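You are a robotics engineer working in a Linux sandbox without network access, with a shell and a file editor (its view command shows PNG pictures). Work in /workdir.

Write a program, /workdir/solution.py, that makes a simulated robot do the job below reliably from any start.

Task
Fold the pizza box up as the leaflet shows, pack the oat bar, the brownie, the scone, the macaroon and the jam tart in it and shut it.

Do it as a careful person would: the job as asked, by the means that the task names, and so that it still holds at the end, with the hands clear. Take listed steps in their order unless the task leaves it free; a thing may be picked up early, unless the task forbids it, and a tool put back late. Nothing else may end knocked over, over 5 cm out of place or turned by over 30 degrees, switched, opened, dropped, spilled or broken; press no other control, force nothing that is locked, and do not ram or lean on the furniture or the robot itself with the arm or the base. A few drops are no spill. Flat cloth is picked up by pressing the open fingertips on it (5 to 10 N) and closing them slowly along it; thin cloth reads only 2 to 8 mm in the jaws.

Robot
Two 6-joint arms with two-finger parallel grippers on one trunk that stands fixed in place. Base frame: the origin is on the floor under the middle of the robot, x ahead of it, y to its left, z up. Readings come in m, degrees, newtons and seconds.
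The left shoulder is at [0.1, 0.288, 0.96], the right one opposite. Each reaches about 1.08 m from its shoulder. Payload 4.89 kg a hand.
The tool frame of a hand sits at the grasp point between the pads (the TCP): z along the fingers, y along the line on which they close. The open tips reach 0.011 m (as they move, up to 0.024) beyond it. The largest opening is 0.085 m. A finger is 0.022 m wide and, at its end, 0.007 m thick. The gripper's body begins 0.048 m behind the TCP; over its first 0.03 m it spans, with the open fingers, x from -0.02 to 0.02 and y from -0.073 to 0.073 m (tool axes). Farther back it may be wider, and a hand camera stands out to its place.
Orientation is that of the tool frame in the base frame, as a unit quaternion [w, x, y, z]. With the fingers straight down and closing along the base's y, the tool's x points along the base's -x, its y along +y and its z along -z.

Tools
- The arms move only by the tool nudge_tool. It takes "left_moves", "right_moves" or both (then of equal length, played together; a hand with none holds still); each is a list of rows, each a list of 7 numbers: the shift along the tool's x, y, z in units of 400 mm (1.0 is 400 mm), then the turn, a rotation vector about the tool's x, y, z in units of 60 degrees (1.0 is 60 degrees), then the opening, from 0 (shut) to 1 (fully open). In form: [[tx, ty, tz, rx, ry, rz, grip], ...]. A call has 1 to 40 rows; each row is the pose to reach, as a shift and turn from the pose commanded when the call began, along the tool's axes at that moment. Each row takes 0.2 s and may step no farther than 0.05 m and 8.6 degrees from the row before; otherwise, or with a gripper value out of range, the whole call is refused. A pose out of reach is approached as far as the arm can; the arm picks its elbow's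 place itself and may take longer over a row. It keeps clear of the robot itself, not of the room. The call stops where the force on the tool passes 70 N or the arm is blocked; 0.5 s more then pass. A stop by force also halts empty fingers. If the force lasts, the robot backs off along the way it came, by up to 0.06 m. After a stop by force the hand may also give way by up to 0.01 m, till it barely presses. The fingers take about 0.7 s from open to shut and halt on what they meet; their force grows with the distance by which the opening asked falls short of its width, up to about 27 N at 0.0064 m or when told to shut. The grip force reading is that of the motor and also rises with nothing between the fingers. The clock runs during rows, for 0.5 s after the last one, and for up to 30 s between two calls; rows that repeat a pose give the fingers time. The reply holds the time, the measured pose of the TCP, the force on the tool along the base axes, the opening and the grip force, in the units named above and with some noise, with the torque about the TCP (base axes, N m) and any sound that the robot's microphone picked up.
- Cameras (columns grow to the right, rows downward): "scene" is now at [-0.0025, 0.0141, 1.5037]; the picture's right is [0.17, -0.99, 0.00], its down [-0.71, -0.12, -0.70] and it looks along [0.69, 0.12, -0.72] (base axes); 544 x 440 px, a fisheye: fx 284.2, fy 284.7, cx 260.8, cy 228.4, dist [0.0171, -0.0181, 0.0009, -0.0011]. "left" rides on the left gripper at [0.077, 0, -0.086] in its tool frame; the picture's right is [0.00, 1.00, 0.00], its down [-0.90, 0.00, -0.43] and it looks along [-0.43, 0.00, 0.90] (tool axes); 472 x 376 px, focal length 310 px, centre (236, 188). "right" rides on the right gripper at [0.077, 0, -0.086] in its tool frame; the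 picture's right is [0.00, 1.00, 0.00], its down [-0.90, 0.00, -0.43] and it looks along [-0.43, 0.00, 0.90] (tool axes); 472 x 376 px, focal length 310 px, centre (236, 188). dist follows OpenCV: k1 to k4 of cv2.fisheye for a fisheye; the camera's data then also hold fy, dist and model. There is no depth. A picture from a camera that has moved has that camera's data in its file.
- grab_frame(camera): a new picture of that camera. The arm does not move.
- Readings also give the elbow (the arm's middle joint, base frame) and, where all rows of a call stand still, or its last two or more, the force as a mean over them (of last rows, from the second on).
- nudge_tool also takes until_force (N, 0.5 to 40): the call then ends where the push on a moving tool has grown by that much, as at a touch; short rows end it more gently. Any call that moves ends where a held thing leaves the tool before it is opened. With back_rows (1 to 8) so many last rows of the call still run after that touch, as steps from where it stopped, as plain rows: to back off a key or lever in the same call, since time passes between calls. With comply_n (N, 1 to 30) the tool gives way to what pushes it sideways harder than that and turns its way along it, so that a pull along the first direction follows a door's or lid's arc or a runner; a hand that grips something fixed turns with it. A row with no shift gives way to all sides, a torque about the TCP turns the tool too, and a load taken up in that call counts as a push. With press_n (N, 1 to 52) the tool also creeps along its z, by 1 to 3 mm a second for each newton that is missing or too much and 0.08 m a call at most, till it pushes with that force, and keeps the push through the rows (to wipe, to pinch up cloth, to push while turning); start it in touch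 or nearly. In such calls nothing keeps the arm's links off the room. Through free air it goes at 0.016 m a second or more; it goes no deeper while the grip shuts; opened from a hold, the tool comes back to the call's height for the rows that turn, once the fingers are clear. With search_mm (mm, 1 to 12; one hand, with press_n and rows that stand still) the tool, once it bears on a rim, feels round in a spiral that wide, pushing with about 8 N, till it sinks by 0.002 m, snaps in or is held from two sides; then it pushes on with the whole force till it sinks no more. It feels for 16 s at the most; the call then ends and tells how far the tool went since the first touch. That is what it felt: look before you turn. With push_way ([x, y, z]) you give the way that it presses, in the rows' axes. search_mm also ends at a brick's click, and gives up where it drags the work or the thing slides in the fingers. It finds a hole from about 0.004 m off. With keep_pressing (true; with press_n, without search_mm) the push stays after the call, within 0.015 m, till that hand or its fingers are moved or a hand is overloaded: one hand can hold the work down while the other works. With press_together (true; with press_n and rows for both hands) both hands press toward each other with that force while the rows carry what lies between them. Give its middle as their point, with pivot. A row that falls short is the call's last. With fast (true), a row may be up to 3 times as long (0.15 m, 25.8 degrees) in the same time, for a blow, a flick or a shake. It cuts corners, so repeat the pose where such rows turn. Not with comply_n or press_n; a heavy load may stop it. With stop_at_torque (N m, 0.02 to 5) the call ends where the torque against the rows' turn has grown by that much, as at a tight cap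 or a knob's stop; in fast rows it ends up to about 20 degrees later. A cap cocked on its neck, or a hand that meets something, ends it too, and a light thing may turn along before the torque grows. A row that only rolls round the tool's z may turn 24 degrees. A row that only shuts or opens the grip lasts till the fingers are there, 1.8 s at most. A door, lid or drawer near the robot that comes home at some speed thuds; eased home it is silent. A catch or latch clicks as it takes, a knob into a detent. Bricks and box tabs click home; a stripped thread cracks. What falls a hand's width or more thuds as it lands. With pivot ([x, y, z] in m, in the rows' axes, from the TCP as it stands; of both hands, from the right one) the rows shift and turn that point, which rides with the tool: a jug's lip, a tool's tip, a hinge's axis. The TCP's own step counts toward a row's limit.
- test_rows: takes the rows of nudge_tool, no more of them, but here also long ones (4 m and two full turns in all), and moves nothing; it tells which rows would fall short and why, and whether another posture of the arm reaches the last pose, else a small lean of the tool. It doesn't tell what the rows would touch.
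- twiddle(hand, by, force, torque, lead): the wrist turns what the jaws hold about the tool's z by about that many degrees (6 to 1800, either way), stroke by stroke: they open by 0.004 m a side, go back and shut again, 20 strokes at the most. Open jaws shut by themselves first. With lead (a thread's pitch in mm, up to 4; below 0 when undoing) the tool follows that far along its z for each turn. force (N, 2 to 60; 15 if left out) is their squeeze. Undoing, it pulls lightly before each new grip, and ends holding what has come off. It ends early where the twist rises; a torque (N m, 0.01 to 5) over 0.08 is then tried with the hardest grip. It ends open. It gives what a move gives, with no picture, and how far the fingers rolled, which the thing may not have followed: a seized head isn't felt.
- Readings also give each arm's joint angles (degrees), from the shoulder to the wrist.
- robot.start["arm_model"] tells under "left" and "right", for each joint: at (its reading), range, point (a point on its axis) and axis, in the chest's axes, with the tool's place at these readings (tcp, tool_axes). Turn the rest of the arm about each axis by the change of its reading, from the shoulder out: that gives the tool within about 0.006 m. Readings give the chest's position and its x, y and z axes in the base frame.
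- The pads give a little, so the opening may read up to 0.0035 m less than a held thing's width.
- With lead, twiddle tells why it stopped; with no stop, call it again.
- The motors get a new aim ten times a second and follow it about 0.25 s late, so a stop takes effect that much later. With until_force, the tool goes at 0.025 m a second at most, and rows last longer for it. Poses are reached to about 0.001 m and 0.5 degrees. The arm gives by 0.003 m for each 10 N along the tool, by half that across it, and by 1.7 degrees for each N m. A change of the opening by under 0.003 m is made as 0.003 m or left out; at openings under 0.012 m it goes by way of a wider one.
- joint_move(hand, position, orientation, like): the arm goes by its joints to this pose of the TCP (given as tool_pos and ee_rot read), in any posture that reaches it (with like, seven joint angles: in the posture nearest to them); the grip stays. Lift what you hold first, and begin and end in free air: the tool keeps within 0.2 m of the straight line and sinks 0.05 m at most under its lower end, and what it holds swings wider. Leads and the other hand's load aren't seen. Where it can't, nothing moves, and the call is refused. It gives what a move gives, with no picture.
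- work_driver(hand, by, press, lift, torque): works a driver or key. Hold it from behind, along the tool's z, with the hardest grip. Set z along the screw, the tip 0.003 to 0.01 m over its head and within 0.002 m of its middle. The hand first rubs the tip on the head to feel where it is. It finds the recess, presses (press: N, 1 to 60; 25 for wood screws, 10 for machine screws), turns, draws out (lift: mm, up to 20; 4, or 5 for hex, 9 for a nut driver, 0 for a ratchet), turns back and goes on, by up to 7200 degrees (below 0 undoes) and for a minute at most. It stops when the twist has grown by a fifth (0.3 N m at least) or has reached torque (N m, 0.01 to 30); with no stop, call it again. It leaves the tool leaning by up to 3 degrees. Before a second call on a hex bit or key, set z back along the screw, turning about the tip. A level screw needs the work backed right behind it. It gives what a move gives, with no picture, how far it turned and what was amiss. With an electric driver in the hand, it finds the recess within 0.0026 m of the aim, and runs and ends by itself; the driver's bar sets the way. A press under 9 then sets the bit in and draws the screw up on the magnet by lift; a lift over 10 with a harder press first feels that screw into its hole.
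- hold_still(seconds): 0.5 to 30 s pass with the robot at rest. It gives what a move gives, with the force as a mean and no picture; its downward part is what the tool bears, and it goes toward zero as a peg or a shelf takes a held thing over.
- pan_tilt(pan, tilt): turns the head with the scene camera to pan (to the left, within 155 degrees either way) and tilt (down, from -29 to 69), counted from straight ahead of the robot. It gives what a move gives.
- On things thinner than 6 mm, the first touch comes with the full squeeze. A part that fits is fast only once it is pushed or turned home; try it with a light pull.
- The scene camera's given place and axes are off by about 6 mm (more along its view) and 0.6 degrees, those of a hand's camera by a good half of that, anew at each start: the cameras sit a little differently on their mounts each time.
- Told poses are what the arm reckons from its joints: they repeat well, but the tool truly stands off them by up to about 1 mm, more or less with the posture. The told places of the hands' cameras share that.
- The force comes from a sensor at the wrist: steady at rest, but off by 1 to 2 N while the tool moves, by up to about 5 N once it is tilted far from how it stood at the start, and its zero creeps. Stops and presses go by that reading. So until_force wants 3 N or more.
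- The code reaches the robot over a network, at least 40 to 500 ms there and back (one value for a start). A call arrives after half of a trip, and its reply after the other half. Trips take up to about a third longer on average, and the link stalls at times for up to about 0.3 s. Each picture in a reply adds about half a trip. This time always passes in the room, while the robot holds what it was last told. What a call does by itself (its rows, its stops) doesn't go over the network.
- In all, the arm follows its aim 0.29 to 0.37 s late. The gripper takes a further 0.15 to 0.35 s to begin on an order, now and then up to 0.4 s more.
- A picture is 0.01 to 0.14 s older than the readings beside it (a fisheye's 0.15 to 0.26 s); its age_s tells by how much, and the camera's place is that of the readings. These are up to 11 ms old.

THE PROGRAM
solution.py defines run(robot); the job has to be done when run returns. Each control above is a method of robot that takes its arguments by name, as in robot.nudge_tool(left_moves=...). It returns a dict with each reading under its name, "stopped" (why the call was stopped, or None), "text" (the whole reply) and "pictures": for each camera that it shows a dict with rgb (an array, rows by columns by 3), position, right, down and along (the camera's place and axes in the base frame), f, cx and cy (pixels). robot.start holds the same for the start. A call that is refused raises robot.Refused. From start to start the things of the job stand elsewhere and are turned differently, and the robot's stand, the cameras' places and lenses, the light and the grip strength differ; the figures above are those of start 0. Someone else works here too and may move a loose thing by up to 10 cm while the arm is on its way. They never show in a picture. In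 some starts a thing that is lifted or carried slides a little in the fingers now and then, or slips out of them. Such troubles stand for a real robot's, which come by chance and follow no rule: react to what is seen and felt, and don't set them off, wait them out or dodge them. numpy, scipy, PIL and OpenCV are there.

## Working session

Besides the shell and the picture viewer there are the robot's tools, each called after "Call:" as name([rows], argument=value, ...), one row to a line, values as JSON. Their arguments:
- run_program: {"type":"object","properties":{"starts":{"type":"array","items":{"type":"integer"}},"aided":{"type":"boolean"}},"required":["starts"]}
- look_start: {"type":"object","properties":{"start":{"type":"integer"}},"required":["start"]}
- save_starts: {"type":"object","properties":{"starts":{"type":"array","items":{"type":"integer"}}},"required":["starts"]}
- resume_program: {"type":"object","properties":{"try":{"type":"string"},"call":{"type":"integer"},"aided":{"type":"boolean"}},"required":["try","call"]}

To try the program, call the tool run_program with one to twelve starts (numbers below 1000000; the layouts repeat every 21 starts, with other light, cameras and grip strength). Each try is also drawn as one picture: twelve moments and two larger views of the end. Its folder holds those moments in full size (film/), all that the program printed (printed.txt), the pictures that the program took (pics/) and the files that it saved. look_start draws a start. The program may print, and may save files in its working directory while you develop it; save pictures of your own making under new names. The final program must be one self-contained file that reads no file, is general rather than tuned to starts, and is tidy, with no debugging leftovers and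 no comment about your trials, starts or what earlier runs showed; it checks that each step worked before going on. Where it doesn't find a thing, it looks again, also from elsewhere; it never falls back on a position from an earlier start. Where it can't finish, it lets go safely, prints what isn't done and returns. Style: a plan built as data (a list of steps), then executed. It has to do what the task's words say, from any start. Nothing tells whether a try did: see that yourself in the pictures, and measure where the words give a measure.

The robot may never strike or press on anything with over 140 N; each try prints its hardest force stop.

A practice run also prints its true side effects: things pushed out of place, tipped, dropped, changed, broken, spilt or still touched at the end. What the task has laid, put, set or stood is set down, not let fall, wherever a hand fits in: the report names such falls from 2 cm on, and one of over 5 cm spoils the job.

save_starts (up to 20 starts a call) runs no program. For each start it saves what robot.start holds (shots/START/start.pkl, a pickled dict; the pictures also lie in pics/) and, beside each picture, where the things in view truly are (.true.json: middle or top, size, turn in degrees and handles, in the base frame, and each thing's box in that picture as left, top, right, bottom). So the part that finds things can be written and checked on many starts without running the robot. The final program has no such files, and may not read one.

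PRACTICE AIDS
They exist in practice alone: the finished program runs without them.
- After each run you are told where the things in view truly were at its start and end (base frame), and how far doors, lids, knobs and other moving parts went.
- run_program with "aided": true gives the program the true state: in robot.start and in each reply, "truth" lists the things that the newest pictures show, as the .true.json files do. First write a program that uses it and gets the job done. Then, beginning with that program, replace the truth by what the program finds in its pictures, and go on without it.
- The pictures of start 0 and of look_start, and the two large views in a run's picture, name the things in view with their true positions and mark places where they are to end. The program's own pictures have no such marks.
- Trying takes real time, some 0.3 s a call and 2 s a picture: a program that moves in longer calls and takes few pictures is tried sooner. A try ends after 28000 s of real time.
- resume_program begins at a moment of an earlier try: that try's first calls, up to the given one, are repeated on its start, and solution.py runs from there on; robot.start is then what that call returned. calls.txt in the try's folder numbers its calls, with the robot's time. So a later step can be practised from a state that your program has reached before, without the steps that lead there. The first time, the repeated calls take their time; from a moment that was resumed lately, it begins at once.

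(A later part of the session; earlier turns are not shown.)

```bash
cd /workdir && cat src/c_motion.py
```

```text
# ---------------------------------------------------------------- keeping clear

ROOMY = 0.02
CLEAR = 0.1                                   # height over the table at which a hand is free to travel
HIGH = 1.24                                   # height at which a hand hides nothing from the head
TRUNK = Block(np.array([-0.13, 0, 0.3]), np.eye(3), np.array([0.3, 0.55, 0.5]))
CAMERA_PLACE = np.array([0.077, 0, -0.086])
CAMERA_AXES = np.stack([Y, unit([-0.9, 0, -0.43]), unit([-0.43, 0, 0.9])], 1)


class Option(NamedTuple):
    """One way to do a stroke: the hand, the choices made, their cost and the poses that the hand passes."""
    hand: str
    choice: tuple
    cost: float
    poses: list


def sweep(hand, poses):
    """The arm's balls at each pose; None if one is out of reach or the wrist would pass its limit."""
    rolls = []
    for pose in poses:
        rolls.append(roll_of(hand, pose))
        if rolls[-1] is None:
            return None
    if np.abs(np.unwrap(rolls, period=360)).max() > ROLL_LIMIT:
        return None
    return [balls(hand, pose) for pose in poses]


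class Cell:
    """The robot together with what it knows of the table and the things on it."""

    def __init__(self, robot):
        self.rig = Rig(robot)
        self.mounts = {camera: np.zeros(8) for camera in (*HANDS, "scene")}
        self.whites = {camera: [] for camera in self.mounts}
        self.table = None
        self.fixtures = {}         # blocks that must not be touched
        self.carton = None
        self.fresh = False         # whether the carton has been held, and left alone, since it was last seen
        self.holder = None         # the hand that presses the carton down
        self.berth = None          # how the carton was last slid, and where it then lay
        self.pastries = {}         # where each pastry was last seen
        self.packed = {}           # place and turn in the box of those that are in it
        self.doubt = 0.0           # how much chance weighs in a choice, so that another attempt goes another way
        self.chance = np.random.default_rng(0)

    @property
    def top(self):
        return self.table.corner[2]

    def room_gap(self, body, blocks=(), without=()):
        top = self.table.block((0, 0, -0.1), (self.table.depth, self.table.length, 0))
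        fixtures = [block for name, block in self.fixtures.items() if name not in without]
        return min(block_gap(body[FINGER_BALLS:], [top]), block_gap(body, [*fixtures, *blocks]))

    def widen(self):
        """Keep farther from the walls and the trunk from now on."""
        for name, block in self.fixtures.items():
            if name not in ("board", "leaflet"):
                self.fixtures[name] = block._replace(rounding=min(block.rounding + 0.008, 0.024))

    def body(self, hand):
        pose = self.rig.aim[hand]
        for back in np.arange(0, 0.2, 0.01):
            body = balls(hand, pose.shifted(back * unit(SHOULDER[hand] - pose.p)))
            if body is not None:
                return body
        return hand_balls(pose.grip) * [0, 0, 0, 1] + [*pose.p, 0.1]

    # Routes

    def blend(self, hand, start, goal, vias):
        """Poses from start to goal by way of (share of the turn, place) points; None if out of reach."""
        rolls = [roll_of(hand, start), roll_of(hand, goal)]
        if rolls[0] is None:
            rolls[0] = MIRROR[hand] * self.rig.reading[hand + "_joint angles"][-1]
        tilt = math.degrees(math.acos(np.clip(start.R[:, 2] @ goal.R[:, 2], -1, 1)))
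        stops, poses = [(0.0, start.p), *vias, (1.0, goal.p)], []
        for (t0, p0), (t1, p1) in zip(stops, stops[1:]):
            count = math.ceil(max(np.linalg.norm(p1 - p0) / 0.035,
                                  (t1 - t0) * math.hypot(tilt, rolls[1] - rolls[0]) / 7, 1))
            for k in np.arange(1, count + 1) / count:
                t = t0 + (t1 - t0) * k
                poses.append(rolled_pose(hand, p0 + (p1 - p0) * k, unit(start.R[:, 2] * (1 - t) + goal.R[:, 2] * t),
                                         rolls[0] * (1 - t) + rolls[1] * t, goal.grip))
                if poses[-1] is None:
                    return None
        return poses

    def route(self, hand, goal):
        """The shortest way found that keeps clear of everything."""
        start, other, blocks = self.rig.aim[hand], self.body(OTHER[hand]), self.carton.blocks()

        def gap(pose):
            body = balls(hand, pose)
            if body is None:
                return ROOMY
            return min(self.room_gap(body, blocks), ball_gap(body, other), body[:FINGER_BALLS, 2].min() - self.top - 0.02)

        wanted = min(ROOMY, gap(start) - 0.003, gap(goal) - 0.003)
        home = level(SHOULDER[hand] - (start.p + goal.p) / 2)
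        chance, best, best_gap = self.chance, None, -1.0
        for size in (0, *np.linspace(0.03, 0.3, 300)):
            shares = np.sort(chance.choice([0, 0, 0.25, 0.5, 0.75, 1, 1], chance.integers(1, 4) if size else 0))
            vias = [(chance.choice([t, 0.5]) if len(shares) == 1 else t, start.p + (goal.p - start.p) * t
                     + size * (chance.uniform(0, 1) * Z + chance.uniform(-0.1, 1) * home
                               + chance.uniform(-1, 1) * cross(Z, home))) for t in shares]
            poses = self.blend(hand, start, goal, vias)
            if poses is None:
                continue
            least = 1.0
            for k in chance.permutation(len(poses)):
                least = min(least, gap(poses[k]))
                if least < min(best_gap, wanted):
                    break
            if least >= wanted:
                return poses
            if least > best_gap:
                best, best_gap = poses, least
        return best if best_gap > 0.006 else None

    def join(self, hand, goal):
        """Go to a pose while the other hand stays where it is."""
        self.rig.settle(hand)
        poses = self.route(hand, goal)
        if poses is None:
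            raise NoWay(f"there is no free way for the {hand} hand")
        self.rig.move(hand, poses, step=0.045)
        self.rig.settle(hand)

    def travel(self, hand, goal):
        if hand == self.holder:
            self.let_go()
        try:
            self.join(hand, goal)
        except NoWay:
            self.park(OTHER[hand])
            self.join(hand, goal)

    def park(self, hand, avoid=None, height=HIGH):
        """Take a hand back toward its shoulder, clear of the balls to avoid."""
        if hand == self.holder:
            self.let_go()
        self.rig.settle(hand)
        now = self.rig.aim[hand]
        avoid = self.body(OTHER[hand]) if avoid is None else np.vstack([avoid, self.body(OTHER[hand])])
        roll, places = np.clip(roll_of(hand, now) or 0, -120, 120), []
        for bearing in range(-75, 46, 15):
            p = SHOULDER[hand] + 0.38 * swing(X, Y, bearing)[0]
            pose = rolled_pose(hand, np.array([p[0], p[1], height]), -Z, roll, now.grip)
            body = balls(hand, pose)
            places.append((2 * min(self.room_gap(body), 0.05) + min(ball_gap(body, avoid), 0.15)
                           - 0.0003 * abs(bearing - math.degrees(math.asin(self.table.inward[1]))), pose))
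        for _, pose in sorted(places, key=lambda place: -place[0])[:2]:
            poses = self.route(hand, pose)
            if poses:
                self.rig.move(hand, poses, step=0.045)
                return True
        return False

    def make_way(self, hand, swept):
        """Clear the other hand out of the balls that this one will sweep."""
        if self.holder != OTHER[hand] and ball_gap(swept, self.body(OTHER[hand])) < 2 * ROOMY:
            self.park(OTHER[hand], swept, self.top + 0.3)

    def rise(self, hand):
        self.rig.shift(hand, max(self.top + CLEAR + 0.002 - self.rig.aim[hand].p[2], 0) * Z, step=0.03)

    def rank(self, options, blocks, without=()):
        """The options that can be done, best first, each with its score and the balls that it sweeps."""
        ranked = []
        for option in options:
            bodies = sweep(option.hand, option.poses)
            if bodies is not None:
                gap = min(self.room_gap(body, blocks, without) for body in bodies)
                if gap > 0.001:
                    score = min(gap, ROOMY) - option.cost + self.chance.uniform(0, self.doubt)
                    ranked.append((score, option, np.vstack(bodies)))
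        return sorted(ranked, key=lambda entry: -entry[0])

    def options(self, stroke, choices, hands=HANDS):
        """stroke(carton, *choice) gives a cost and poses."""
        made = [(choice, *stroke(self.carton, *choice)) for choice in itertools.product(*choices)]
        return [Option(hand, *entry) for hand in hands for entry in made]

    # Looking

    def view(self, camera):
        view = View(camera, self.rig.picture(camera), np.vstack([self.body(hand) for hand in HANDS]), self.mounts[camera])
        self.whites[camera].append(view.palest())
        view.white = np.median(self.whites[camera], 0)
        return view

    def foresee(self, hand, pose):
        """The view that a hand would have from a pose."""
        right, down, along = (pose.R @ CAMERA_AXES).T
        picture = {**self.rig.robot.start["pictures"][hand], "position": pose.p + pose.R @ CAMERA_PLACE,
                   "right": right, "down": down, "along": along}
        arms = [balls(hand, pose), *([self.body(self.holder)] if self.holder else [])]
        return View(hand, picture, np.vstack(arms), np.zeros(8))

    def viewpoints(self, hands, target, distance, slant=0):
        """Poses that point a hand's camera at a target, about slant degrees off the vertical; the best first."""
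        options = []
        for hand, (lean, veer), roll in itertools.product(
                hands, [(0, 0), *itertools.product((18, 36), (0, -50, 50))], range(0, 360, 30)):
            home = level(SHOULDER[hand] - target)
            R = axes(leaning(turn(Z, veer) @ home, lean), turn(Z, roll) @ home)
            along = R @ CAMERA_AXES[:, 2]
            pose = Pose(target - distance * along - R @ CAMERA_PLACE, R, 1.0)
            cost = 0.0004 * abs(math.degrees(math.acos(-along[2])) - slant) + 0.0001 * lean
            effort = 0.00004 * degrees_between(R, self.rig.aim[hand].R) + 0.01 * np.linalg.norm(pose.p - self.rig.aim[hand].p)
            options.append(Option(hand, (), cost + effort, [pose]))
        return [(score, option, body) for score, option, body in self.rank(options, self.carton.blocks())
                if score + option.cost > 0.012 and (not self.holder or ball_gap(body, self.body(self.holder)) > ROOMY)]

    def telling(self, carton, view, marks):
        """Which marks have bare table behind them and run across the carton, and which run along it."""
        points, edge, _ = mark_places(carton, marks)
        behind = view.place + (points - view.place) * ((self.top - view.place[2]) / (points[:, 2:] - view.place[2]))
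        depth, along, _ = self.table.local(behind).T
        bare = (depth > 0.015) & (along > 0.015) & (along < self.table.length - 0.015)
        for centre, R, half, rounding in self.fixtures.values():
            bare &= (np.abs((behind - centre) @ R)[:, :2] > half[:2] + rounding + 0.008).any(1)
        across = np.abs(edge @ carton.x) > 0.6
        return bare & across, bare & ~across

    def best_views(self, hands, focus, slant=0, watch=()):
        """Viewpoints sorted by how much of the carton's contour they show, and how plainly the watched angles."""
        rated, bent = [], self.carton.folded({name: self.carton.angles[name] - 10 for other in watch for name in other})
        for score, option, body in self.viewpoints(hands, self.carton.at(*focus), 0.33, slant)[:48 if watch else 24]:
            view = self.foresee(option.hand, option.poses[0])
            marks = contour(self.carton, view)
            across, along = self.telling(self.carton, view, marks)
            moved = ((contour_pixels(bent, view, marks) - contour_pixels(self.carton, view, marks)) * marks[:, 6:]).sum(1)
            plain = np.minimum(np.abs(moved[across | along]), 8).sum()
            rated.append((score + 0.0008 * min(across.sum(), 40) + 0.0005 * min(along.sum(), 60) + 0.0002 * min(plain, 150),
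                          option, body))
        return sorted(rated, key=lambda entry: -entry[0])

    def agrees(self, carton, matches, loose=()):
        """Whether the marks that must show were found, leaving out the panels whose angles are in doubt."""
        for view, marks, hits in matches:
            firm = ~np.isin(marks[:, 0], [list(PANELS).index(n) for name in loose for n in with_children(name)])
            for expected in self.telling(carton, view, marks):
                if hits[expected & firm].sum() < 0.5 * (expected & firm).sum() - 3:
                    return False
        return True

    def fit(self, view, watch):
        """Fit the carton to a view; watch lists other angles that panels may have. Returns whether it fits."""
        loose = sorted({name for other in watch for name in other})
        play = {name: 3.0 for name, angle in self.carton.angles.items() if angle} | dict.fromkeys(loose, 7.0)
        best = (-1.0, None, None)
        for angles in [{}, *watch]:
            carton, matches = fit_carton(self.carton.folded(angles), [view], play)
            found = expected = 1
            for _, marks, hits in matches:
                bare = np.logical_or(*self.telling(carton, view, marks))
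                found, expected = found + hits[bare].sum(), expected + bare.sum()
            if found / expected > best[0] + 0.04:
                best = (found / expected, carton, matches)
            if best[0] > 0.88:
                break
        _, carton, matches = best
        if not self.agrees(carton, matches, loose):
            return False
        self.carton = self.carton.placed(carton.centre, carton.yaw).folded({name: carton.angles[name] for name in loose})
        return True

    def look(self, hands=HANDS, focus=(0, 0), watch=(), slant=0):
        """Take a hand's camera over the carton and bring the carton's place and the watched angles up to date."""
        tried = []
        for _, option, body in self.best_views([hand for hand in hands if hand != self.holder], focus, slant, watch):
            if any(degrees_between(R, option.poses[0].R) < 40 for R in tried):
                continue
            tried.append(option.poses[0].R)
            self.make_way(option.hand, body)
            self.travel(option.hand, option.poses[0])
            if self.fit(self.view(option.hand), watch):
                self.fresh = bool(self.holder)
                return
            if len(tried) == 2:
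                break
        raise Failed("the carton is not seen where it should be")

    def glance(self, camera):
        """Make sure, from where a camera is, that the carton has not been moved since the last look."""
        view = self.view(camera)
        carton, matches = fit_carton(self.carton, [view], {n: 3.0 for n, angle in self.carton.angles.items() if angle})
        shift = np.linalg.norm(carton.centre - self.carton.centre)
        say("     glance", camera, self.agrees(carton, matches), round(shift, 4))
        if not self.agrees(carton, matches) or shift > (0.012 if camera == "scene" else 0.008):
            raise Failed("the carton has been moved")

    # Sharing the work between the hands

    def alone(self, stroke, choices, blocks=(), without=()):
        """Choose a one-handed stroke, clear the other hand out of its way and go to its first pose."""
        self.let_go()
        ranked = self.rank(self.options(stroke, choices), blocks, without)
        if not ranked:
            raise OutOfReach("it is out of reach")
        _, option, swept = ranked[0]
        self.make_way(option.hand, swept)
        self.travel(option.hand, option.poses[0])
        return option

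    def holds(self, hand, spots):
        """Ways to press the carton down with two fingertips at one of the spots."""
        for k, spot in enumerate(spots):
            point = self.carton.at(*spot, CARD)
            if self.table.local(point)[0] < 0.035:
                continue
            home = level(SHOULDER[hand] - point)
            for veer, lean, flip in itertools.product(range(-80, 81, 20), (12, 25, 35, 43), (1, -1)):
                toward = turn(Z, veer) @ home
                R = axes(leaning(toward, lean), flip * toward)
                p = point - R[:, 2] * tip_depth(0.5)
                p[2] = point[2] + tip_reach(R, -Z, 0.5)
                pose = Pose(p, R, 0.5)
                yield Option(hand, (), 0.001 * k + 0.00005 * abs(lean - 25), [pose.shifted(0.085 * Z), pose])

    def team(self, options, spots, moving, states):
        """Choose a stroke and a hold that keep clear of each other, and of the carton in the states that it passes."""
        passed = [block for state in states for block in self.carton.folded(state).blocks()]
        strokes = self.rank(options, self.carton.blocks(without=moving))
        best = (-1.0, None, None, None)
        for hand in HANDS:
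            own = [stroke for stroke in strokes if stroke[1].hand == hand]
            if not own:
                continue
            holds = self.rank(self.holds(OTHER[hand], spots), passed)
            if self.holder == OTHER[hand] and any(np.linalg.norm(self.carton.at(*spot) - self.held_at()) < 0.025
                                                  for spot in spots):
                body = self.body(self.holder)
                if block_gap(body, passed) > 0.004:
                    holds.insert(0, (min(block_gap(body, passed), ROOMY) + 0.012, None, body))
            for (score, option, swept), (hold_score, hold, body) in itertools.product(own, holds):
                if score + hold_score + 1.5 * ROOMY > best[0]:
                    gap = ball_gap(swept, body)
                    total = score + hold_score + 1.5 * min(gap, ROOMY)
                    if gap > 0.006 and total > best[0]:
                        best = (total, option, hold, body)
        if best[1] is None:
            raise OutOfReach("the hands cannot both get at it")
        return best[1:]

    def hold(self, option, body):
        self.let_go()
        self.make_way(option.hand, body)
        self.travel(option.hand, option.poses[0])
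        if self.rig.move(option.hand, [option.poses[1].shifted(0.004 * Z)], step=0.005, until_force=8):
            raise Failed("something is under the holding hand")
        self.holder = option.hand
        self.rig.press(self.holder, 40, keep_pressing=True)

    def together(self, stroke, choices, spots, moving, states):
        """Choose as team does, press the carton down, look at it and go to the stroke's first pose."""
        for _ in range(3):
            before = self.carton
            option, hold, body = self.team(self.options(stroke, choices), spots, moving, states)
            if hold:
                self.hold(hold, body)
            elif self.rig.force(self.holder)[2] < 25:
                self.rig.press(self.holder, 40, keep_pressing=True)
            if not self.fresh:
                self.look([option.hand], focus=(0, np.clip(spots[0][1], -0.16, 0)))
            if np.linalg.norm(self.carton.centre - before.centre) < 0.006 and abs(self.carton.yaw - before.yaw) < 2:
                poses = stroke(self.carton, *option.choice)[1]
                self.travel(option.hand, poses[0])
                if self.holder:
                    self.fresh = False
                    return option.hand, option.choice, poses
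        raise Failed("the carton does not stay where it is held")

    def held_at(self):
        pose = self.rig.aim[self.holder]
        return pose.p + pose.R[:, 2] * tip_depth(pose.grip)

    def let_go(self):
        hand, self.holder, self.fresh = self.holder, None, False
        if hand:
            self.rig.shift(hand, 0.035 * Z, step=0.012)
            self.rig.settle(hand)
            self.rise(hand)


# ---------------------------------------------------------------- getting one's bearings

def head_view(cell, point):
    cell.rig.take(cell.rig.robot.pan_tilt(pan=math.degrees(math.atan2(point[1], point[0])), tilt=45))
    return cell.view("scene")


def measure_room(cell, view):
    """The table, and what stands on it and may stand round it."""
    table = cell.table = find_table(view, cell.carton)
    length, depth = table.length, table.depth
    cell.fixtures = {
        "trunk": TRUNK,
        "left wall": table.block((-1.5, length + 0.002, -0.7), (1, length + 0.5, 1.2)),
        "right wall": table.block((-1.5, -0.5, -0.7), (1, -0.09, 1.2)),
        "right post": table.block((-0.05, -0.5, -0.7), (1, 0, 1.2)),
        "back wall": table.block((depth, -0.5, -0.7), (1, length + 0.5, 1.2)),
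        "leaflet": find_leaflet(view, cell.carton, table),
        "board": find_board(view, cell.carton, table),
    }


def feel_table(cell):
    """The table's height, from a touch on the carton's base."""
    def stroke(carton, veer, lean, flip):
        toward = turn(Z, veer) @ -carton.x
        R = axes(leaning(toward, lean), flip * toward)
        pose = Pose(carton.at(0, 0, CARD) + Z * tip_reach(R, -Z), R)
        return 0.0004 * lean, [pose.shifted(0.08 * Z), pose.shifted(0.012 * Z)]

    hand, _, _, poses = cell.alone(stroke, [(0, -60, 60), (0, 15, 30), (1, -1)])
    cell.rig.move(hand, poses[1:], step=0.02)
    if not cell.rig.shift(hand, -0.024 * Z, step=0.001, until_force=4):
        raise Failed("the table was not felt")
    height = cell.rig.tip_height(hand) - CARD
    cell.rise(hand)
    return height


def survey(cell):
    """Find the blank and the room with the head, then the blank's exact place and the cameras' with both hands."""
    for hand in HANDS:
        if cell.fixtures:
            cell.park(hand)
        else:
            cell.rig.shift(hand, (HIGH - cell.rig.aim[hand].p[2]) * Z)
    found = []
    for pan in (-15, 25, -55, 60):
        ahead = Carton(0.7 * swing(X, Y, pan)[0] + TABLE_HEIGHT * Z, 0)
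        found.append(search_carton(head_view(cell, ahead.centre), ahead, 0.45, np.arange(-180, 180, 5)))
        if found[-1][0] > 0.09:
            break
    guess = max(found, key=lambda entry: entry[0])[1]
    views = [head_view(cell, guess.centre)]
    score, guess = search_carton(views[0], guess, 0.15, np.arange(-180, 180, 5))
    if score < 0.06:
        raise Failed("the blank was not found")
    cell.carton = fit_carton(guess, views, {})[0]
    measure_room(cell, views[0])
    for hand in sorted(HANDS, key=lambda hand: np.linalg.norm(SHOULDER[hand] - cell.carton.centre)):
        choices, taken = cell.best_views([hand], (0, -0.02), slant=15), []
        for _ in range(min(3, len(choices))):
            _, option, body = max(choices, key=lambda entry: entry[0] + 0.0005 * min(
                [degrees_between(R, entry[1].poses[0].R) for R in taken] + [130]))
            taken.append(option.poses[0].R)
            cell.make_way(hand, body)
            cell.travel(hand, option.poses[0])
            views.append(cell.view(hand))
    cell.carton, matches = fit_carton(cell.carton, views, {}, cell.mounts, height_play=0.01)
    measure_room(cell, views[0])
    if not cell.agrees(cell.carton, matches[1:]):
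        raise Failed("the views of the blank do not agree")
    centre = np.array([*cell.carton.centre[:2], feel_table(cell)])
    cell.carton = fit_carton(cell.carton.placed(centre, cell.carton.yaw), views, {}, cell.mounts)[0]
    measure_room(cell, views[0])
    for hand in HANDS:
        cell.rig.correct(hand, np.array([*cell.mounts[hand][6:], 0]))


def find_again(cell):
    """Lift both hands out of the head's view, search for the carton and look at it closely."""
    for hand in HANDS:
        cell.park(hand)
    view = head_view(cell, cell.carton.centre)
    score, guess = search_carton(view, cell.carton, 0.16, np.arange(-40, 41, 4))
    if score > 0.05:
        cell.carton = guess.placed(fit_carton(guess, [view], {})[0].centre, guess.yaw)
    cell.look()
```

```bash
cd /workdir && cat src/e_lid.py
```

```text
# ---------------------------------------------------------------- moving the carton and working its lid

def slide(cell, name, depth, nose, middle, elbow_room=0.0):
    """Pinch an upright wall and slide the carton square to the table, its base's middle this far from the edge.
    It goes to the place midway between the arms, plus middle, as far as nose keeps it off the board."""
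    rig, table = cell.rig, cell.table
    cell.let_go()
    cell.look()
    start = cell.carton
    centre, R, half, _ = cell.fixtures["board"]
    board = table.local(centre + (grid(np.zeros(3), X, (1, 1), 0.05) * half) @ R.T).reshape(-1, 3)
    room = board[board[:, 0] < depth + 0.2, 1].min(initial=table.length) - nose
    along = min(room, middle - (table.corner + depth * table.inward)[1] / table.R[1, 1])
    while np.linalg.norm((table.corner + table.R @ (depth, along - 0.1, 0) - SHOULDER["right"])[:2]) < elbow_room:
        depth += 0.005
    yaw = start.yaw + math.degrees(math.atan2(table.inward @ start.y, table.inward @ start.x))

    def way_by(aside):
        stops = [start.centre, table.corner + table.R @ (depth, min(along, table.local(start.centre)[1]) - aside, 0),
                 table.corner + table.R @ (depth, along, 0)]
        turned = [start.placed(stops[0] + (stops[1] - stops[0]) * t, start.yaw + (yaw - start.yaw) * t)
                  for t in np.linspace(0, 1, 5)]
        return turned + [start.placed(stops[2], yaw)]

    def board_gap(carton):
        return block_gap(np.c_[mark_places(carton, MARKS)[0], np.zeros(len(MARKS))], [cell.fixtures["board"]])

    way = max((way_by(aside) for aside in (0, 0.02, 0.04, 0.06)), key=lambda way: min(0.015, *map(board_gap, way[1:])))

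    def pinch(carton, along, lean, flip):
        point, sideways, away, face = carton.plate(name)
        R = axes(-swing(away, sideways, lean)[0], flip * sideways)
        point = point + along * sideways + 0.03 * away + (0.0035 if name == "front wall" else 0) * face
        return Pose(point - R[:, 2] * tip_depth(0), R)

    def stroke(_, along, lean, flip):
        grasps = [pinch(carton, along, lean, flip) for carton in way]
        return 0.0002 * abs(lean) + 0.05 * abs(along), [grasps[0].shifted(0.06 * Z).opened(0.5), grasps[0].opened(0.5),
                                                         *grasps, grasps[-1].shifted(0.06 * Z).opened(0.4)]

    hand, _, _, poses = cell.alone(stroke, [(0, -0.04, 0.04), (0, -15, 15, -30, 30), FLIPS])
    cell.glance(hand)
    if rig.move(hand, poses[1:2], step=0.005, until_force=5):
        raise Failed(f"the fingers came down on the {name}")
    rig.grip(hand, 0)
    if not 0.001 < rig.width(hand) < 0.012:
        raise Failed(f"the {name} is not between the fingers")
    rig.move(hand, poses[2:-1], step=0.012)
    rig.grip(hand, 0.4)
    rig.move(hand, poses[-1:], step=0.025)
    cell.carton = way[-1]
    cell.look()
    if abs(table.local(cell.carton.centre)[0] - depth) > 0.008 or abs(cell.carton.yaw - yaw) > 3:
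        raise Failed("the carton did not come along")
    cell.berth = (name, depth, nose, middle, elbow_room), cell.carton.centre, cell.carton.yaw


def adrift(cell, allowed):
    """Whether the carton lies off the place to which it was last slid."""
    return cell.berth and np.linalg.norm(cell.carton.centre - cell.berth[1]) + 0.002 * abs(cell.carton.yaw - cell.berth[2]) > allowed


def lid_state(total):
    return {"back wall": min(total, 90), "lid": max(total - 90, 0)}


def raise_lid(cell, spots, seconds):
    """Reach under the lid where it overhangs the table and swing it up with the back wall."""
    rig = cell.rig
    if adrift(cell, 0.012):
        slide(cell, *cell.berth[0])
    width = 0.087 if cell.carton.angles["near wing"] > 45 else 0.117

    def under(carton, R, total):
        point, _, away, face = carton.folded(lid_state(total)).plate("lid")
        tips = point + 0.03 * away - carton.x * width - face * CARD / 2 + R[:, 2] * 0.012
        across = unit(cross(away, R[:, 2]))
        across *= np.sign(across @ face)
        return Pose(tips - across * tip_reach(R, across) - R[:, 2] * tip_depth(0), R)

    def stroke(carton, veer, lean, roll):
        z = leaning(turn(Z, veer) @ -carton.x, lean)
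        arc = [under(carton, axes(z, turn(z, roll) @ Z), total) for total in (0, 25, 50, 75, 90)]
        beside = arc[0].shifted(-0.008 * Z - 0.035 * carton.x)
        cost = 0.0001 * abs(veer) + 0.0003 * abs(lean - 58) + 0.003 * (roll % 180 > 0)
        return cost, [beside.shifted(0.09 * Z), beside, arc[0].shifted(-0.008 * Z), *arc, arc[2].shifted(-0.05 * carton.x)]

    hand, _, poses = cell.together(stroke, [(0, -20, 20, -35, 35, 50), (48, 56, 65), (0, 90, 180, 270)], spots,
                                   with_children("back wall"), [lid_state(total) for total in (50, 75, 92)])
    if adrift(cell, 0.012):
        raise Failed("the carton has left the table's edge")
    arc = [under(cell.carton, poses[0].R, total) for total in np.arange(0, 91, 5)]
    rig.move(hand, poses[1:3], step=0.015, dwell=1)
    idle = rig.force(hand)
    rig.move(hand, arc, dwell=1)
    borne = np.linalg.norm(rig.force(hand) - idle)
    note("raised", hand, borne)
    probe(cell)
    rig.wait(seconds)
    rig.move(hand, [*arc[:7:-1], arc[8].shifted(-0.05 * cell.carton.x)])
    cell.rise(hand)
    cell.carton = cell.carton.folded({"back wall": 38 if borne > 1.5 else 0})
    cell.look(focus=(0, -0.08), watch=either("back wall", 38, 31, 45, 24, 52, 12, 0))
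    if cell.carton.angles["back wall"] < 18:
        raise Failed("the back wall did not stay up")


def lay_lid(cell, spots):
    """Lay the lid back on the table, which backs it while its wings and flap are folded."""
    begin = cell.carton.angles["back wall"] + 12

    def stroke(carton, x, sideways, flip):
        R, cost = finger_axes(-carton.y, 0, sideways, flip)
        poses = []
        for total in np.linspace(begin, 0, 8):
            point, _, away, face = carton.folded(lid_state(total)).plate("lid")
            touch = point + 0.02 * away + x * carton.x + face * CARD / 2 + 0.011 * carton.y
            poses.append(Pose(touch - carton.x * (R[:, 2] @ carton.x) * tip_depth(0) + Z * tip_reach(R, -Z), R))
        return cost + 0.02 * abs(x), [poses[0].shifted(0.04 * Z), *poses]

    hand, _, poses = cell.together(stroke, [(0, 0.04), (0, -15, 15), FLIPS], spots, with_children("back wall"),
                                   [lid_state(begin - 12)])
    cell.rig.move(hand, poses[1:], step=0.01)
    cell.rig.wait(4)
    note("laid", hand, cell.rig.force(hand))
    cell.rise(hand)
    cell.carton = cell.carton.folded({"back wall": 0})
    cell.look(focus=(0, -0.12), watch=either("back wall", 6, 13, 24, 38))
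    if cell.carton.angles["back wall"] > 12:
        raise Failed("the lid did not stay down")
    cell.carton = cell.carton.folded({"back wall": 0})


def swing_lid(cell):
    """One hand bears on the front wall and guides the flap, the other swings the lid over from behind its crease."""
    rig, carton, begin = cell.rig, cell.carton, 34

    def behind(veer, x, roll, total):
        point, _, away, face = carton.folded(lid_state(total)).plate("lid")
        toward = turn(Z, veer) @ -carton.y
        z = leaning(toward, np.interp(total, (60, 150), (66, 30)))
        R = axes(z, turn(z, roll) @ toward)
        corners = tip_corners(R)
        p = point + 0.05 * away - face * CARD / 2 - corners[np.argmax(corners @ face)]
        return Pose(p + carton.x * (x - (p + R[:, 2] * tip_depth(0) - carton.centre) @ carton.x), R)

    def push(_, veer, x, roll, back):
        arc = [behind(veer, x, roll, total) for total in np.linspace(begin, 180, 6)]
        return 0.0001 * (abs(veer) + abs(roll)) + 0.05 * (abs(x) + back), [arc[0].shifted(-back * carton.y), *arc]

    def guide(_, x, sideways, flip):
        z = unit(leaning(carton.y, 26) + carton.x * math.tan(math.radians(sideways)))
        R = axes(z, flip * carton.y)
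        pose = Pose(carton.at(x, 0.098, 0.053) - 0.002 * flip * R[:, 0] - z * tip_depth(0) + Z * 0.007 * abs(R[2, 1]), R)
        return 0.0002 * abs(sideways) + 0.05 * abs(x), [pose.shifted(0.05 * Z), pose]

    passed = [block for total in (140, 155, 168) for block in carton.folded(lid_state(total)).blocks([*FRONT, "flap"])]
    hand = min(HANDS, key=lambda hand: SHOULDER[hand] @ carton.y)
    pushes = cell.options(push, [(0, -20, 20, -35, 35, -50, 50), (0, -0.04, 0.04), (0, -30, 30), (0.04, 0.07, 0.1)], [hand])
    pushes = [entry for entry in cell.rank(pushes, []) if block_gap(balls(hand, entry[1].poses[0]), carton.blocks()) > 0.006]
    guides = cell.rank(cell.options(guide, [(0, -0.04, 0.04), (0, 15, -15, 28), FLIPS], [OTHER[hand]]), passed)
    pairs = [(a[0] + b[0] + 1.5 * min(ball_gap(a[2], b[2]), ROOMY), a[1], b[1], a[2])
             for a, b in itertools.product(pushes, guides) if ball_gap(a[2], b[2]) > 0.005]
    if not pairs:
        raise OutOfReach("the hands cannot both get at the lid")
    _, pusher, hood, swept = max(pairs, key=lambda pair: pair[0])
    cell.make_way(pusher.hand, swept)
    cell.travel(pusher.hand, pusher.poses[0])
    cell.join(hood.hand, hood.poses[0])
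    cell.glance(hood.hand)
    rig.move(hood.hand, [hood.poses[1].shifted(0.003 * Z)], step=0.02)
    rig.press(hood.hand, 22, keep_pressing=True)
    note("hood", hood.hand, rig.place(hood.hand) - hood.poses[1].p)
    if abs(rig.place(hood.hand)[2] - hood.poses[1].p[2] + 0.002) > 0.004:
        raise Failed("the guiding hand missed the front wall")
    rig.move(pusher.hand, pusher.poses[1:2], step=0.012)
    arc = [behind(*pusher.choice[:3], total) for total in np.arange(172, begin, -3)[::-1]]
    if rig.move(pusher.hand, arc, dwell=1, until_force=26):
        passed = [pose for pose in arc if (rig.place(pusher.hand) - pose.p) @ carton.y > 0]
        rig.move(pusher.hand, [*passed[::-1], pusher.poses[0]])
        raise Failed("the lid catches on something")
    note("swung", rig.force(pusher.hand))
    probe(cell)
    aim = rig.aim[hood.hand]
    rig.move(hood.hand, [aim.shifted(0.01 * (Z + carton.y)), aim.shifted(0.05 * (Z + carton.y))], step=0.01)
    rig.move(pusher.hand, [behind(*pusher.choice[:3], total) for total in (175, 178, 181)], dwell=1)
    probe(cell)
    rig.wait(9)
    rig.shift(pusher.hand, 0.06 * Z, step=0.015)
    cell.carton = carton.folded({"back wall": 90, "lid": 90, "near wing": 88, "far wing": 88})


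def shut_lid(cell):
    ajar = [{"back wall": wall, "lid": lid} for wall, lid in ((43, 20), (50, 45), (65, 35))]
    cell.look(focus=(0, -0.02), watch=[*either("back wall", 31, 45, 52), *ajar])
    if cell.carton.angles["lid"] < 85:
        swing_lid(cell)
    cell.look(watch=[*either("lid", 82, 72, 60, 50), *ajar], slant=40)
    if cell.carton.angles["lid"] < 85:
        raise Failed("the lid did not stay shut")


def clear_hands(cell):
    for hand in HANDS:
        if not cell.park(hand, height=cell.top + 0.3):
            raise Failed(f"the {hand} hand has no free way back")
```

```bash
cd /workdir && cat src/d_fold.py
```

```text
# ---------------------------------------------------------------- folding the tray

GIVE = 0.00036     # how far the arm yields sideways, in m for each N
KEEPS = 0.59       # the share of a fold that stays once the card has sprung back
FLIPS = (1, -1)


def finger_axes(out, outward, sideways, flip):
    """Tool axes that turn the shut fingers' narrow side toward a crease, and their cost."""
    z = -Z - out * math.tan(math.radians(outward)) - cross(Z, out) * math.tan(math.radians(sideways))
    return axes(z, flip * out), 0.0004 * abs(outward) + 0.0003 * abs(sideways)


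def lift_edge(cell, name, alongs, spots, to=55):
    """Pry a flat panel off the table: push on its edge toward the crease and take it up by friction."""
    rig, length = cell.rig, PANELS[name].length

    def stroke(carton, along, *lean):
        crease, out, _ = carton.crease(name, along)
        R, cost = finger_axes(out, *lean)
        sideways = cross(Z, out)
        edge = crease + out * length - Z * CARD / 2 - sideways * (R[:, 2] @ sideways) * tip_depth(0)
        pose = Pose(edge + out * tip_reach(R, -out) + Z * tip_reach(R, -Z), R)
        return 2 * cost + 0.001 * alongs.index(along), [
            pose.shifted(0.008 * out + 0.08 * Z), pose.shifted(0.008 * out), pose.shifted(length * (swing(out, Z, to)[0] - out))]

    hand, _, poses = cell.together(stroke, [alongs, (0, -8, 5), (0, -12, 12, -24, 24, -34, 34), FLIPS], spots,
                                   with_children(name), [{name: to}])
    out = cell.carton.crease(name)[1]

    def along_arc(start, radius, angles, **options):
        rig.move(hand, [start.shifted(radius * (swing(out, Z, a)[0] - out)) for a in angles], **options)
        return (rig.force(hand) - idle) @ swing(out, Z, angles[-1])[0]

    for below in (0.005, 0.0, 0.005, 0.0):
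        rig.move(hand, [poses[1].shifted(0.006 * Z)], step=0.025)
        if rig.shift(hand, -0.011 * Z, step=0.001, until_force=4):
            rig.shift(hand, 0.0004 * Z, dwell=1)
        else:
            rig.shift(hand, (0.005 - below) * Z, dwell=1)
        idle = rig.force(hand)
        if not rig.shift(hand, -0.016 * out, step=0.001, until_force=4):
            raise Failed(f"the edge of the {name} was not felt")
        rig.shift(hand, -13 * GIVE * out - 0.0012 * Z, step=0.002, dwell=2)
        push = (rig.force(hand) - idle) @ out
        rig.shift(hand, -(17 - push) * GIVE * out, step=0.002, dwell=2)
        start = rig.aim[hand]
        radius = length - (rig.place(hand) - start.p) @ out
        borne = along_arc(start, radius, (5, 11, 18, 25), dwell=1)
        note("pried", name, hand, round(push, 1), round(borne, 1))
        if borne > 3:
            more = max(14 - borne, 0) * GIVE
            borne = along_arc(start.shifted(-more * out), radius - more, np.linspace(30, to, 6), dwell=7)
            note("lifted", round(borne, 1))
        rig.shift(hand, 0.025 * out + 0.005 * Z, step=0.02)
        if borne > 3:
            cell.rise(hand)
            cell.carton = cell.carton.folded({name: 20})
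            return
        rig.settle(hand)
    raise Failed(f"the {name} did not come up with the finger")


def behind_panel(R, crease, out, length, angle, lap, table):
    """The pose in which the shut fingers bear on the outer face of a panel that stands at this angle."""
    away, face = swing(out, Z, angle)
    up, along = -R[:, 2], cross(Z, out)
    up = unit(up - along * (up @ along))
    point = crease + length * away - face * CARD / 2 - lap * (up if up @ face > 0 else away)
    corners = tip_corners(R)
    p = point - corners[np.argmax(corners @ (face - out if angle < 90 else face))]
    p -= along * ((p + R[:, 2] * tip_depth(0) - crease) @ along)
    p[2] = max(p[2], table + CARD / 2 + tip_reach(R, -Z))
    return Pose(p, R)


def push_over(cell, name, alongs, spots, to):
    """Push a lifted panel well past the upright and keep it there, so that it springs back to about upright."""
    rig, begin = cell.rig, np.clip(cell.carton.angles[name] - 12, 8, 45)

    def arc(carton, along, R, angles):
        crease, out, _ = carton.crease(name, along)
        return [behind_panel(R, crease, out, PANELS[name].length, a, 0.01, cell.top) for a in angles]

    def stroke(carton, along, *lean):
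        out = carton.crease(name)[1]
        R, cost = finger_axes(out, *lean)
        poses = arc(carton, along, R, (begin, 60, 90, 115, to))
        first = poses[0].shifted(0.008 * out)
        return cost + 0.001 * alongs.index(along), [first.shifted(0.075 * Z), first, *poses, poses[2].shifted(0.05 * Z)]

    hand, (along, *_), poses = cell.together(stroke, [alongs, (0, -12, 15, 28), (0, -15, 15, -28, 28), FLIPS], spots,
                                             with_children(name), either(name, 60, 90, 115, to))
    idle = rig.force(hand)
    rig.move(hand, [poses[1], *arc(cell.carton, along, poses[0].R, np.arange(to, begin, -5)[::-1])], step=0.02, dwell=1)
    borne = np.linalg.norm(rig.force(hand) - idle)
    note("pushed", name, hand, round(borne, 1))
    probe(cell)
    rig.wait(9)
    rig.move(hand, arc(cell.carton, along, poses[0].R, np.arange(to, 69, -8)), step=0.025)
    cell.rise(hand)
    cell.carton = cell.carton.folded({name: KEEPS * (to - 4) if borne > 1.8 else 0})


def fold_up(cell, name, alongs, spots, rest, least):
    """Fold a panel that lies on the table so that it comes to rest at an angle, and no lower than least."""
    to = 4 + rest / KEEPS
    for _ in range(3):
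        if cell.carton.angles[name] < 12:
            lift_edge(cell, name, alongs, spots)
        push_over(cell, name, alongs, spots, to)
        cell.look(focus=(0, np.clip(spots[0][1], -0.16, 0)), watch=either(name, 68, 50, 20, 0))
        if cell.carton.angles[name] > least:
            return
        to = min(to + min(rest - cell.carton.angles[name], 4) / KEEPS, 166)
    raise Failed(f"the {name} does not stay up")


def fold_ear(cell, name, spots, to):
    """Pinch an ear from above and turn it about its crease."""
    rig, side, now = cell.rig, PANELS[name].parent, cell.carton.angles[name]

    def pinch(carton, angle, flip, lean, grip=0.0, over=0.0):
        upright = carton.folded({side: np.clip(carton.angles[side], 86, 89.5)})
        crease, out, inner = upright.crease(name)
        up, away = upright.plate(side)[2], swing(out, inner, angle)[0]
        wrist = swing(up, away, lean)[0]
        return Pose(crease + 0.038 * away + (0.013 + over) * up + tip_depth(0) * wrist, axes(-wrist, flip * away), grip)

    def stroke(carton, *grasp):
        return 0.0008 * abs(grasp[1]), [pinch(carton, now, *grasp, 0.55, 0.045), pinch(carton, now, *grasp, 0.55),
                                        *(pinch(carton, a, *grasp) for a in (45, 80, 115, to)),
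                                        pinch(carton, 92, *grasp, 0.25, 0.045)]

    hand, grasp, poses = cell.together(stroke, [FLIPS, (0, -8, 8, -16, 16)], spots, with_children(side),
                                       either(name, now, 90, to))
    if rig.move(hand, [poses[1]], step=0.005, until_force=6):
        raise Failed(f"the fingers came down on the {name}")
    rig.grip(hand, 0)
    if not 0.001 < rig.width(hand) < 0.006:
        raise Failed(f"the {name} is not between the fingers")
    rig.move(hand, [pinch(cell.carton, a, *grasp) for a in np.linspace(now, to, 20)])
    note("ear", name, hand, rig.width(hand), rig.force(hand))
    probe(cell)
    rig.wait(9)
    held = 0.001 < rig.width(hand) < 0.006
    rig.move(hand, [pinch(cell.carton, a, *grasp) for a in np.linspace(to, 92, 9)])
    rig.grip(hand, 0.25)
    rig.move(hand, [poses[-1]], step=0.025)
    if not held:
        raise Failed(f"the {name} slipped out of the fingers")
    cell.carton = cell.carton.folded({name: KEEPS * to})


def wall_state(wall, roll):
    return {"front wall": wall, "wall top": roll / 3, "inner wall": roll * 2 / 3}


FRONT = [*with_children("front wall"), "near front ear", "far front ear"]


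def raise_front(cell, spots):
    """Get under the inner wall, stand the front wall up against the ears and start the roll."""
    rig = cell.rig
    states = [(0, 16), (10, 20), (20, 22), (35, 24), (50, 25), (65, 25), (80, 25), (90, 30), (91, 50), (91, 70), (91, 90)]
    if cell.carton.angles["inner wall"] < 12:
        lift_edge(cell, "inner wall", (0,), spots)

    def arc(carton, R):
        return [behind_panel(R, carton.folded(wall_state(wall, roll)).crease("inner wall")[0], carton.y,
                             PANELS["inner wall"].length, wall + roll, 0.012, cell.top) for wall, roll in states]

    def stroke(carton, outward, *lean):
        R, cost = finger_axes(carton.y, outward, *lean)
        poses = arc(carton, R)
        first = poses[0].shifted(0.012 * carton.y)
        return cost - 0.0008 * outward, [first.shifted(0.08 * Z), first, *poses[::2], poses[-1].shifted(0.06 * Z)]

    hand, _, poses = cell.together(stroke, [(22, 10), (0, -15, 15, -28, 28), FLIPS], spots, FRONT,
                                   [wall_state(*state) for state in states[::3]])
    way, idle = arc(cell.carton, poses[0].R), rig.force(hand)
    rig.move(hand, [poses[1]], step=0.025)
    rig.move(hand, way, step=0.006, dwell=1)
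    borne = np.linalg.norm(rig.force(hand) - idle)
    note("front", hand, round(borne, 1))
    probe(cell)
    rig.move(hand, [*way[-2:3:-1], way[4].shifted(0.02 * cell.carton.y + 0.03 * Z)], step=0.02)
    cell.rise(hand)
    if borne < 2:
        raise Failed("the front wall was not felt")
    cell.carton = cell.carton.folded(wall_state(49, 36))


def top_press(carton, x, lean, back, roll):
    """A push down on the top of the front wall with the shut fingertips."""
    R = axes(turn(carton.x, back) @ leaning(carton.x, lean), turn(Z, roll) @ carton.y)
    corners = tip_corners(R)
    lowest = corners[corners[:, 2] < corners[:, 2].min() + 0.004].mean(0)
    pose = Pose(carton.at(x, 0.092, 0.05) - lowest * [1, 1, 0] + Z * tip_reach(R, -Z), R)
    return 0.0001 * abs(lean) + 0.0004 * abs(back) + 0.002 * (roll % 180 > 0), [pose.shifted(0.05 * Z), pose]


def roll_wall(cell, spots):
    """Roll the inner wall over with one finger while the other backs the front wall, squeeze it and click it home."""
    rig, wide = cell.rig, 0.47

    def astride(carton, R, x, y, z, grip):
        """Fingers on both sides of the front wall, the outer pad at y and the tips at height z."""
        tips = carton.at(x, y - grip * STROKE / 2, z)
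        return Pose(tips - carton.x * (R[:, 2] @ carton.x) * tip_depth(grip) + Z * tip_reach(R, -Z, grip), R, grip)

    def on_inner_wall(carton, R, x, wall, roll):
        point, _, away, face = carton.folded(wall_state(wall, roll)).plate("inner wall")
        touch = point + 0.032 * away - face * CARD / 2 - carton.centre
        return astride(carton, R, x, touch @ carton.y + 0.007 + wide * STROKE, touch[2], wide)

    def presses(hand, pinch):
        """The other hand's pushes on the wall's top that keep clear of this hand's pinch."""
        body = balls(hand, pinch)
        gaps = [(score, option, ball_gap(swept, body)) for score, option, swept in tops[OTHER[hand]]]
        return sorted(((score + 1.5 * min(gap, ROOMY), option) for score, option, gap in gaps if gap > 0.005),
                      key=lambda entry: -entry[0])

    def stroke(carton, x, lean, flip):
        R = axes(leaning(carton.x, lean), flip * carton.x)
        first = on_inner_wall(carton, R, x, 45, 40).shifted(0.01 * carton.y)
        pinch = astride(carton, R, x, 0.099, 0.013, 0.14)
        helped = [presses(hand, pinch) for hand in HANDS if roll_of(hand, pinch) is not None]
        cost = 0.0005 * abs(lean) - min((found[0][0] if found else -1 for found in helped), default=-1)
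        return cost, [first.shifted(0.03 * Z), first, on_inner_wall(carton, R, x, 90, 70),
                      astride(carton, R, x, 0.0995, 0.026, wide), pinch]

    places = [x for x in (-0.07, -0.048, 0.048, 0.07) if cell.table.local(cell.carton.at(x, 0.09))[0] > 0.005]
    tops = {hand: cell.rank(cell.options(top_press, [places, (0, -15, 15, -28, 28, -40, 40), (0, -10, 10), (0, 90, 180, 270)],
                                         [hand]), []) for hand in HANDS}
    hand, (x, _, _), poses = cell.together(stroke, [(0.04, 0.02, -0.02), (0, -12, 12), FLIPS], spots, FRONT,
                                           [wall_state(90, 90)])
    carton, R, helpers = cell.carton, poses[0].R, presses(hand, poses[-1])
    if not helpers:
        raise Failed("the other hand cannot get at the wall's top")
    rig.move(hand, [poses[1], *(on_inner_wall(carton, R, x, *s) for s in ((55, 50), (70, 55), (85, 60), (90, 70)))], step=0.008)
    rig.move(hand, [astride(carton, R, x, 0.0995, z, wide) for z in (0.055, 0.026)], step=0.003, dwell=2)
    rig.move(hand, [astride(carton, R, x, 0.099, 0.026, grip) for grip in np.linspace(wide, 0.14, 22)], dwell=4)
    rig.move(hand, [poses[-1]], step=0.004)
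    rig.grip(hand, 0)
    note("rolled", hand, x, rig.width(hand), rig.force(hand))
    probe(cell)
    cell.carton = carton.folded(wall_state(90, 180))
    try:
        if not 0.007 < rig.width(hand) < 0.012:
            raise Failed("the inner wall did not roll over")
        click_home(cell, hand, helpers[0][1].choice)
    except Failed:
        cell.carton = carton.folded(wall_state(51, 100))
        raise
    finally:
        rig.grip(hand, 0.4)
        cell.rise(hand)
    walls = ("near side", "far side", "near front ear", "far front ear", *with_children("front wall"))
    cell.carton = carton.folded(dict.fromkeys(walls, 90.0))


def click_home(cell, pinching, choice):
    """Push the top of the pinched front wall down until its tabs are in their slots."""
    rig, hand, clicks = cell.rig, OTHER[pinching], cell.rig.clicks
    above, pose = top_press(cell.carton, *choice)[1]
    cell.let_go()
    cell.join(hand, above)
    rig.move(hand, [pose.shifted(0.008 * Z)], step=0.02)
    for grip, newtons in ((0, 30), (0, 50), (0.125, 52), (0.125, 15), (0, 52), (0.125, 52)):
        rig.grip(pinching, grip, dwell=2)
        rig.press(hand, newtons, keep_pressing=True)
        note("top", grip, newtons, rig.place(hand)[2] - pose.p[2], rig.width(pinching), rig.clicks - clicks)
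        if rig.clicks >= clicks + 2:
            break
    probe(cell)
    rig.shift(hand, 0.05 * Z, step=0.015)
    if rig.clicks < clicks + 2:
        raise Failed("the tabs did not click home")
```

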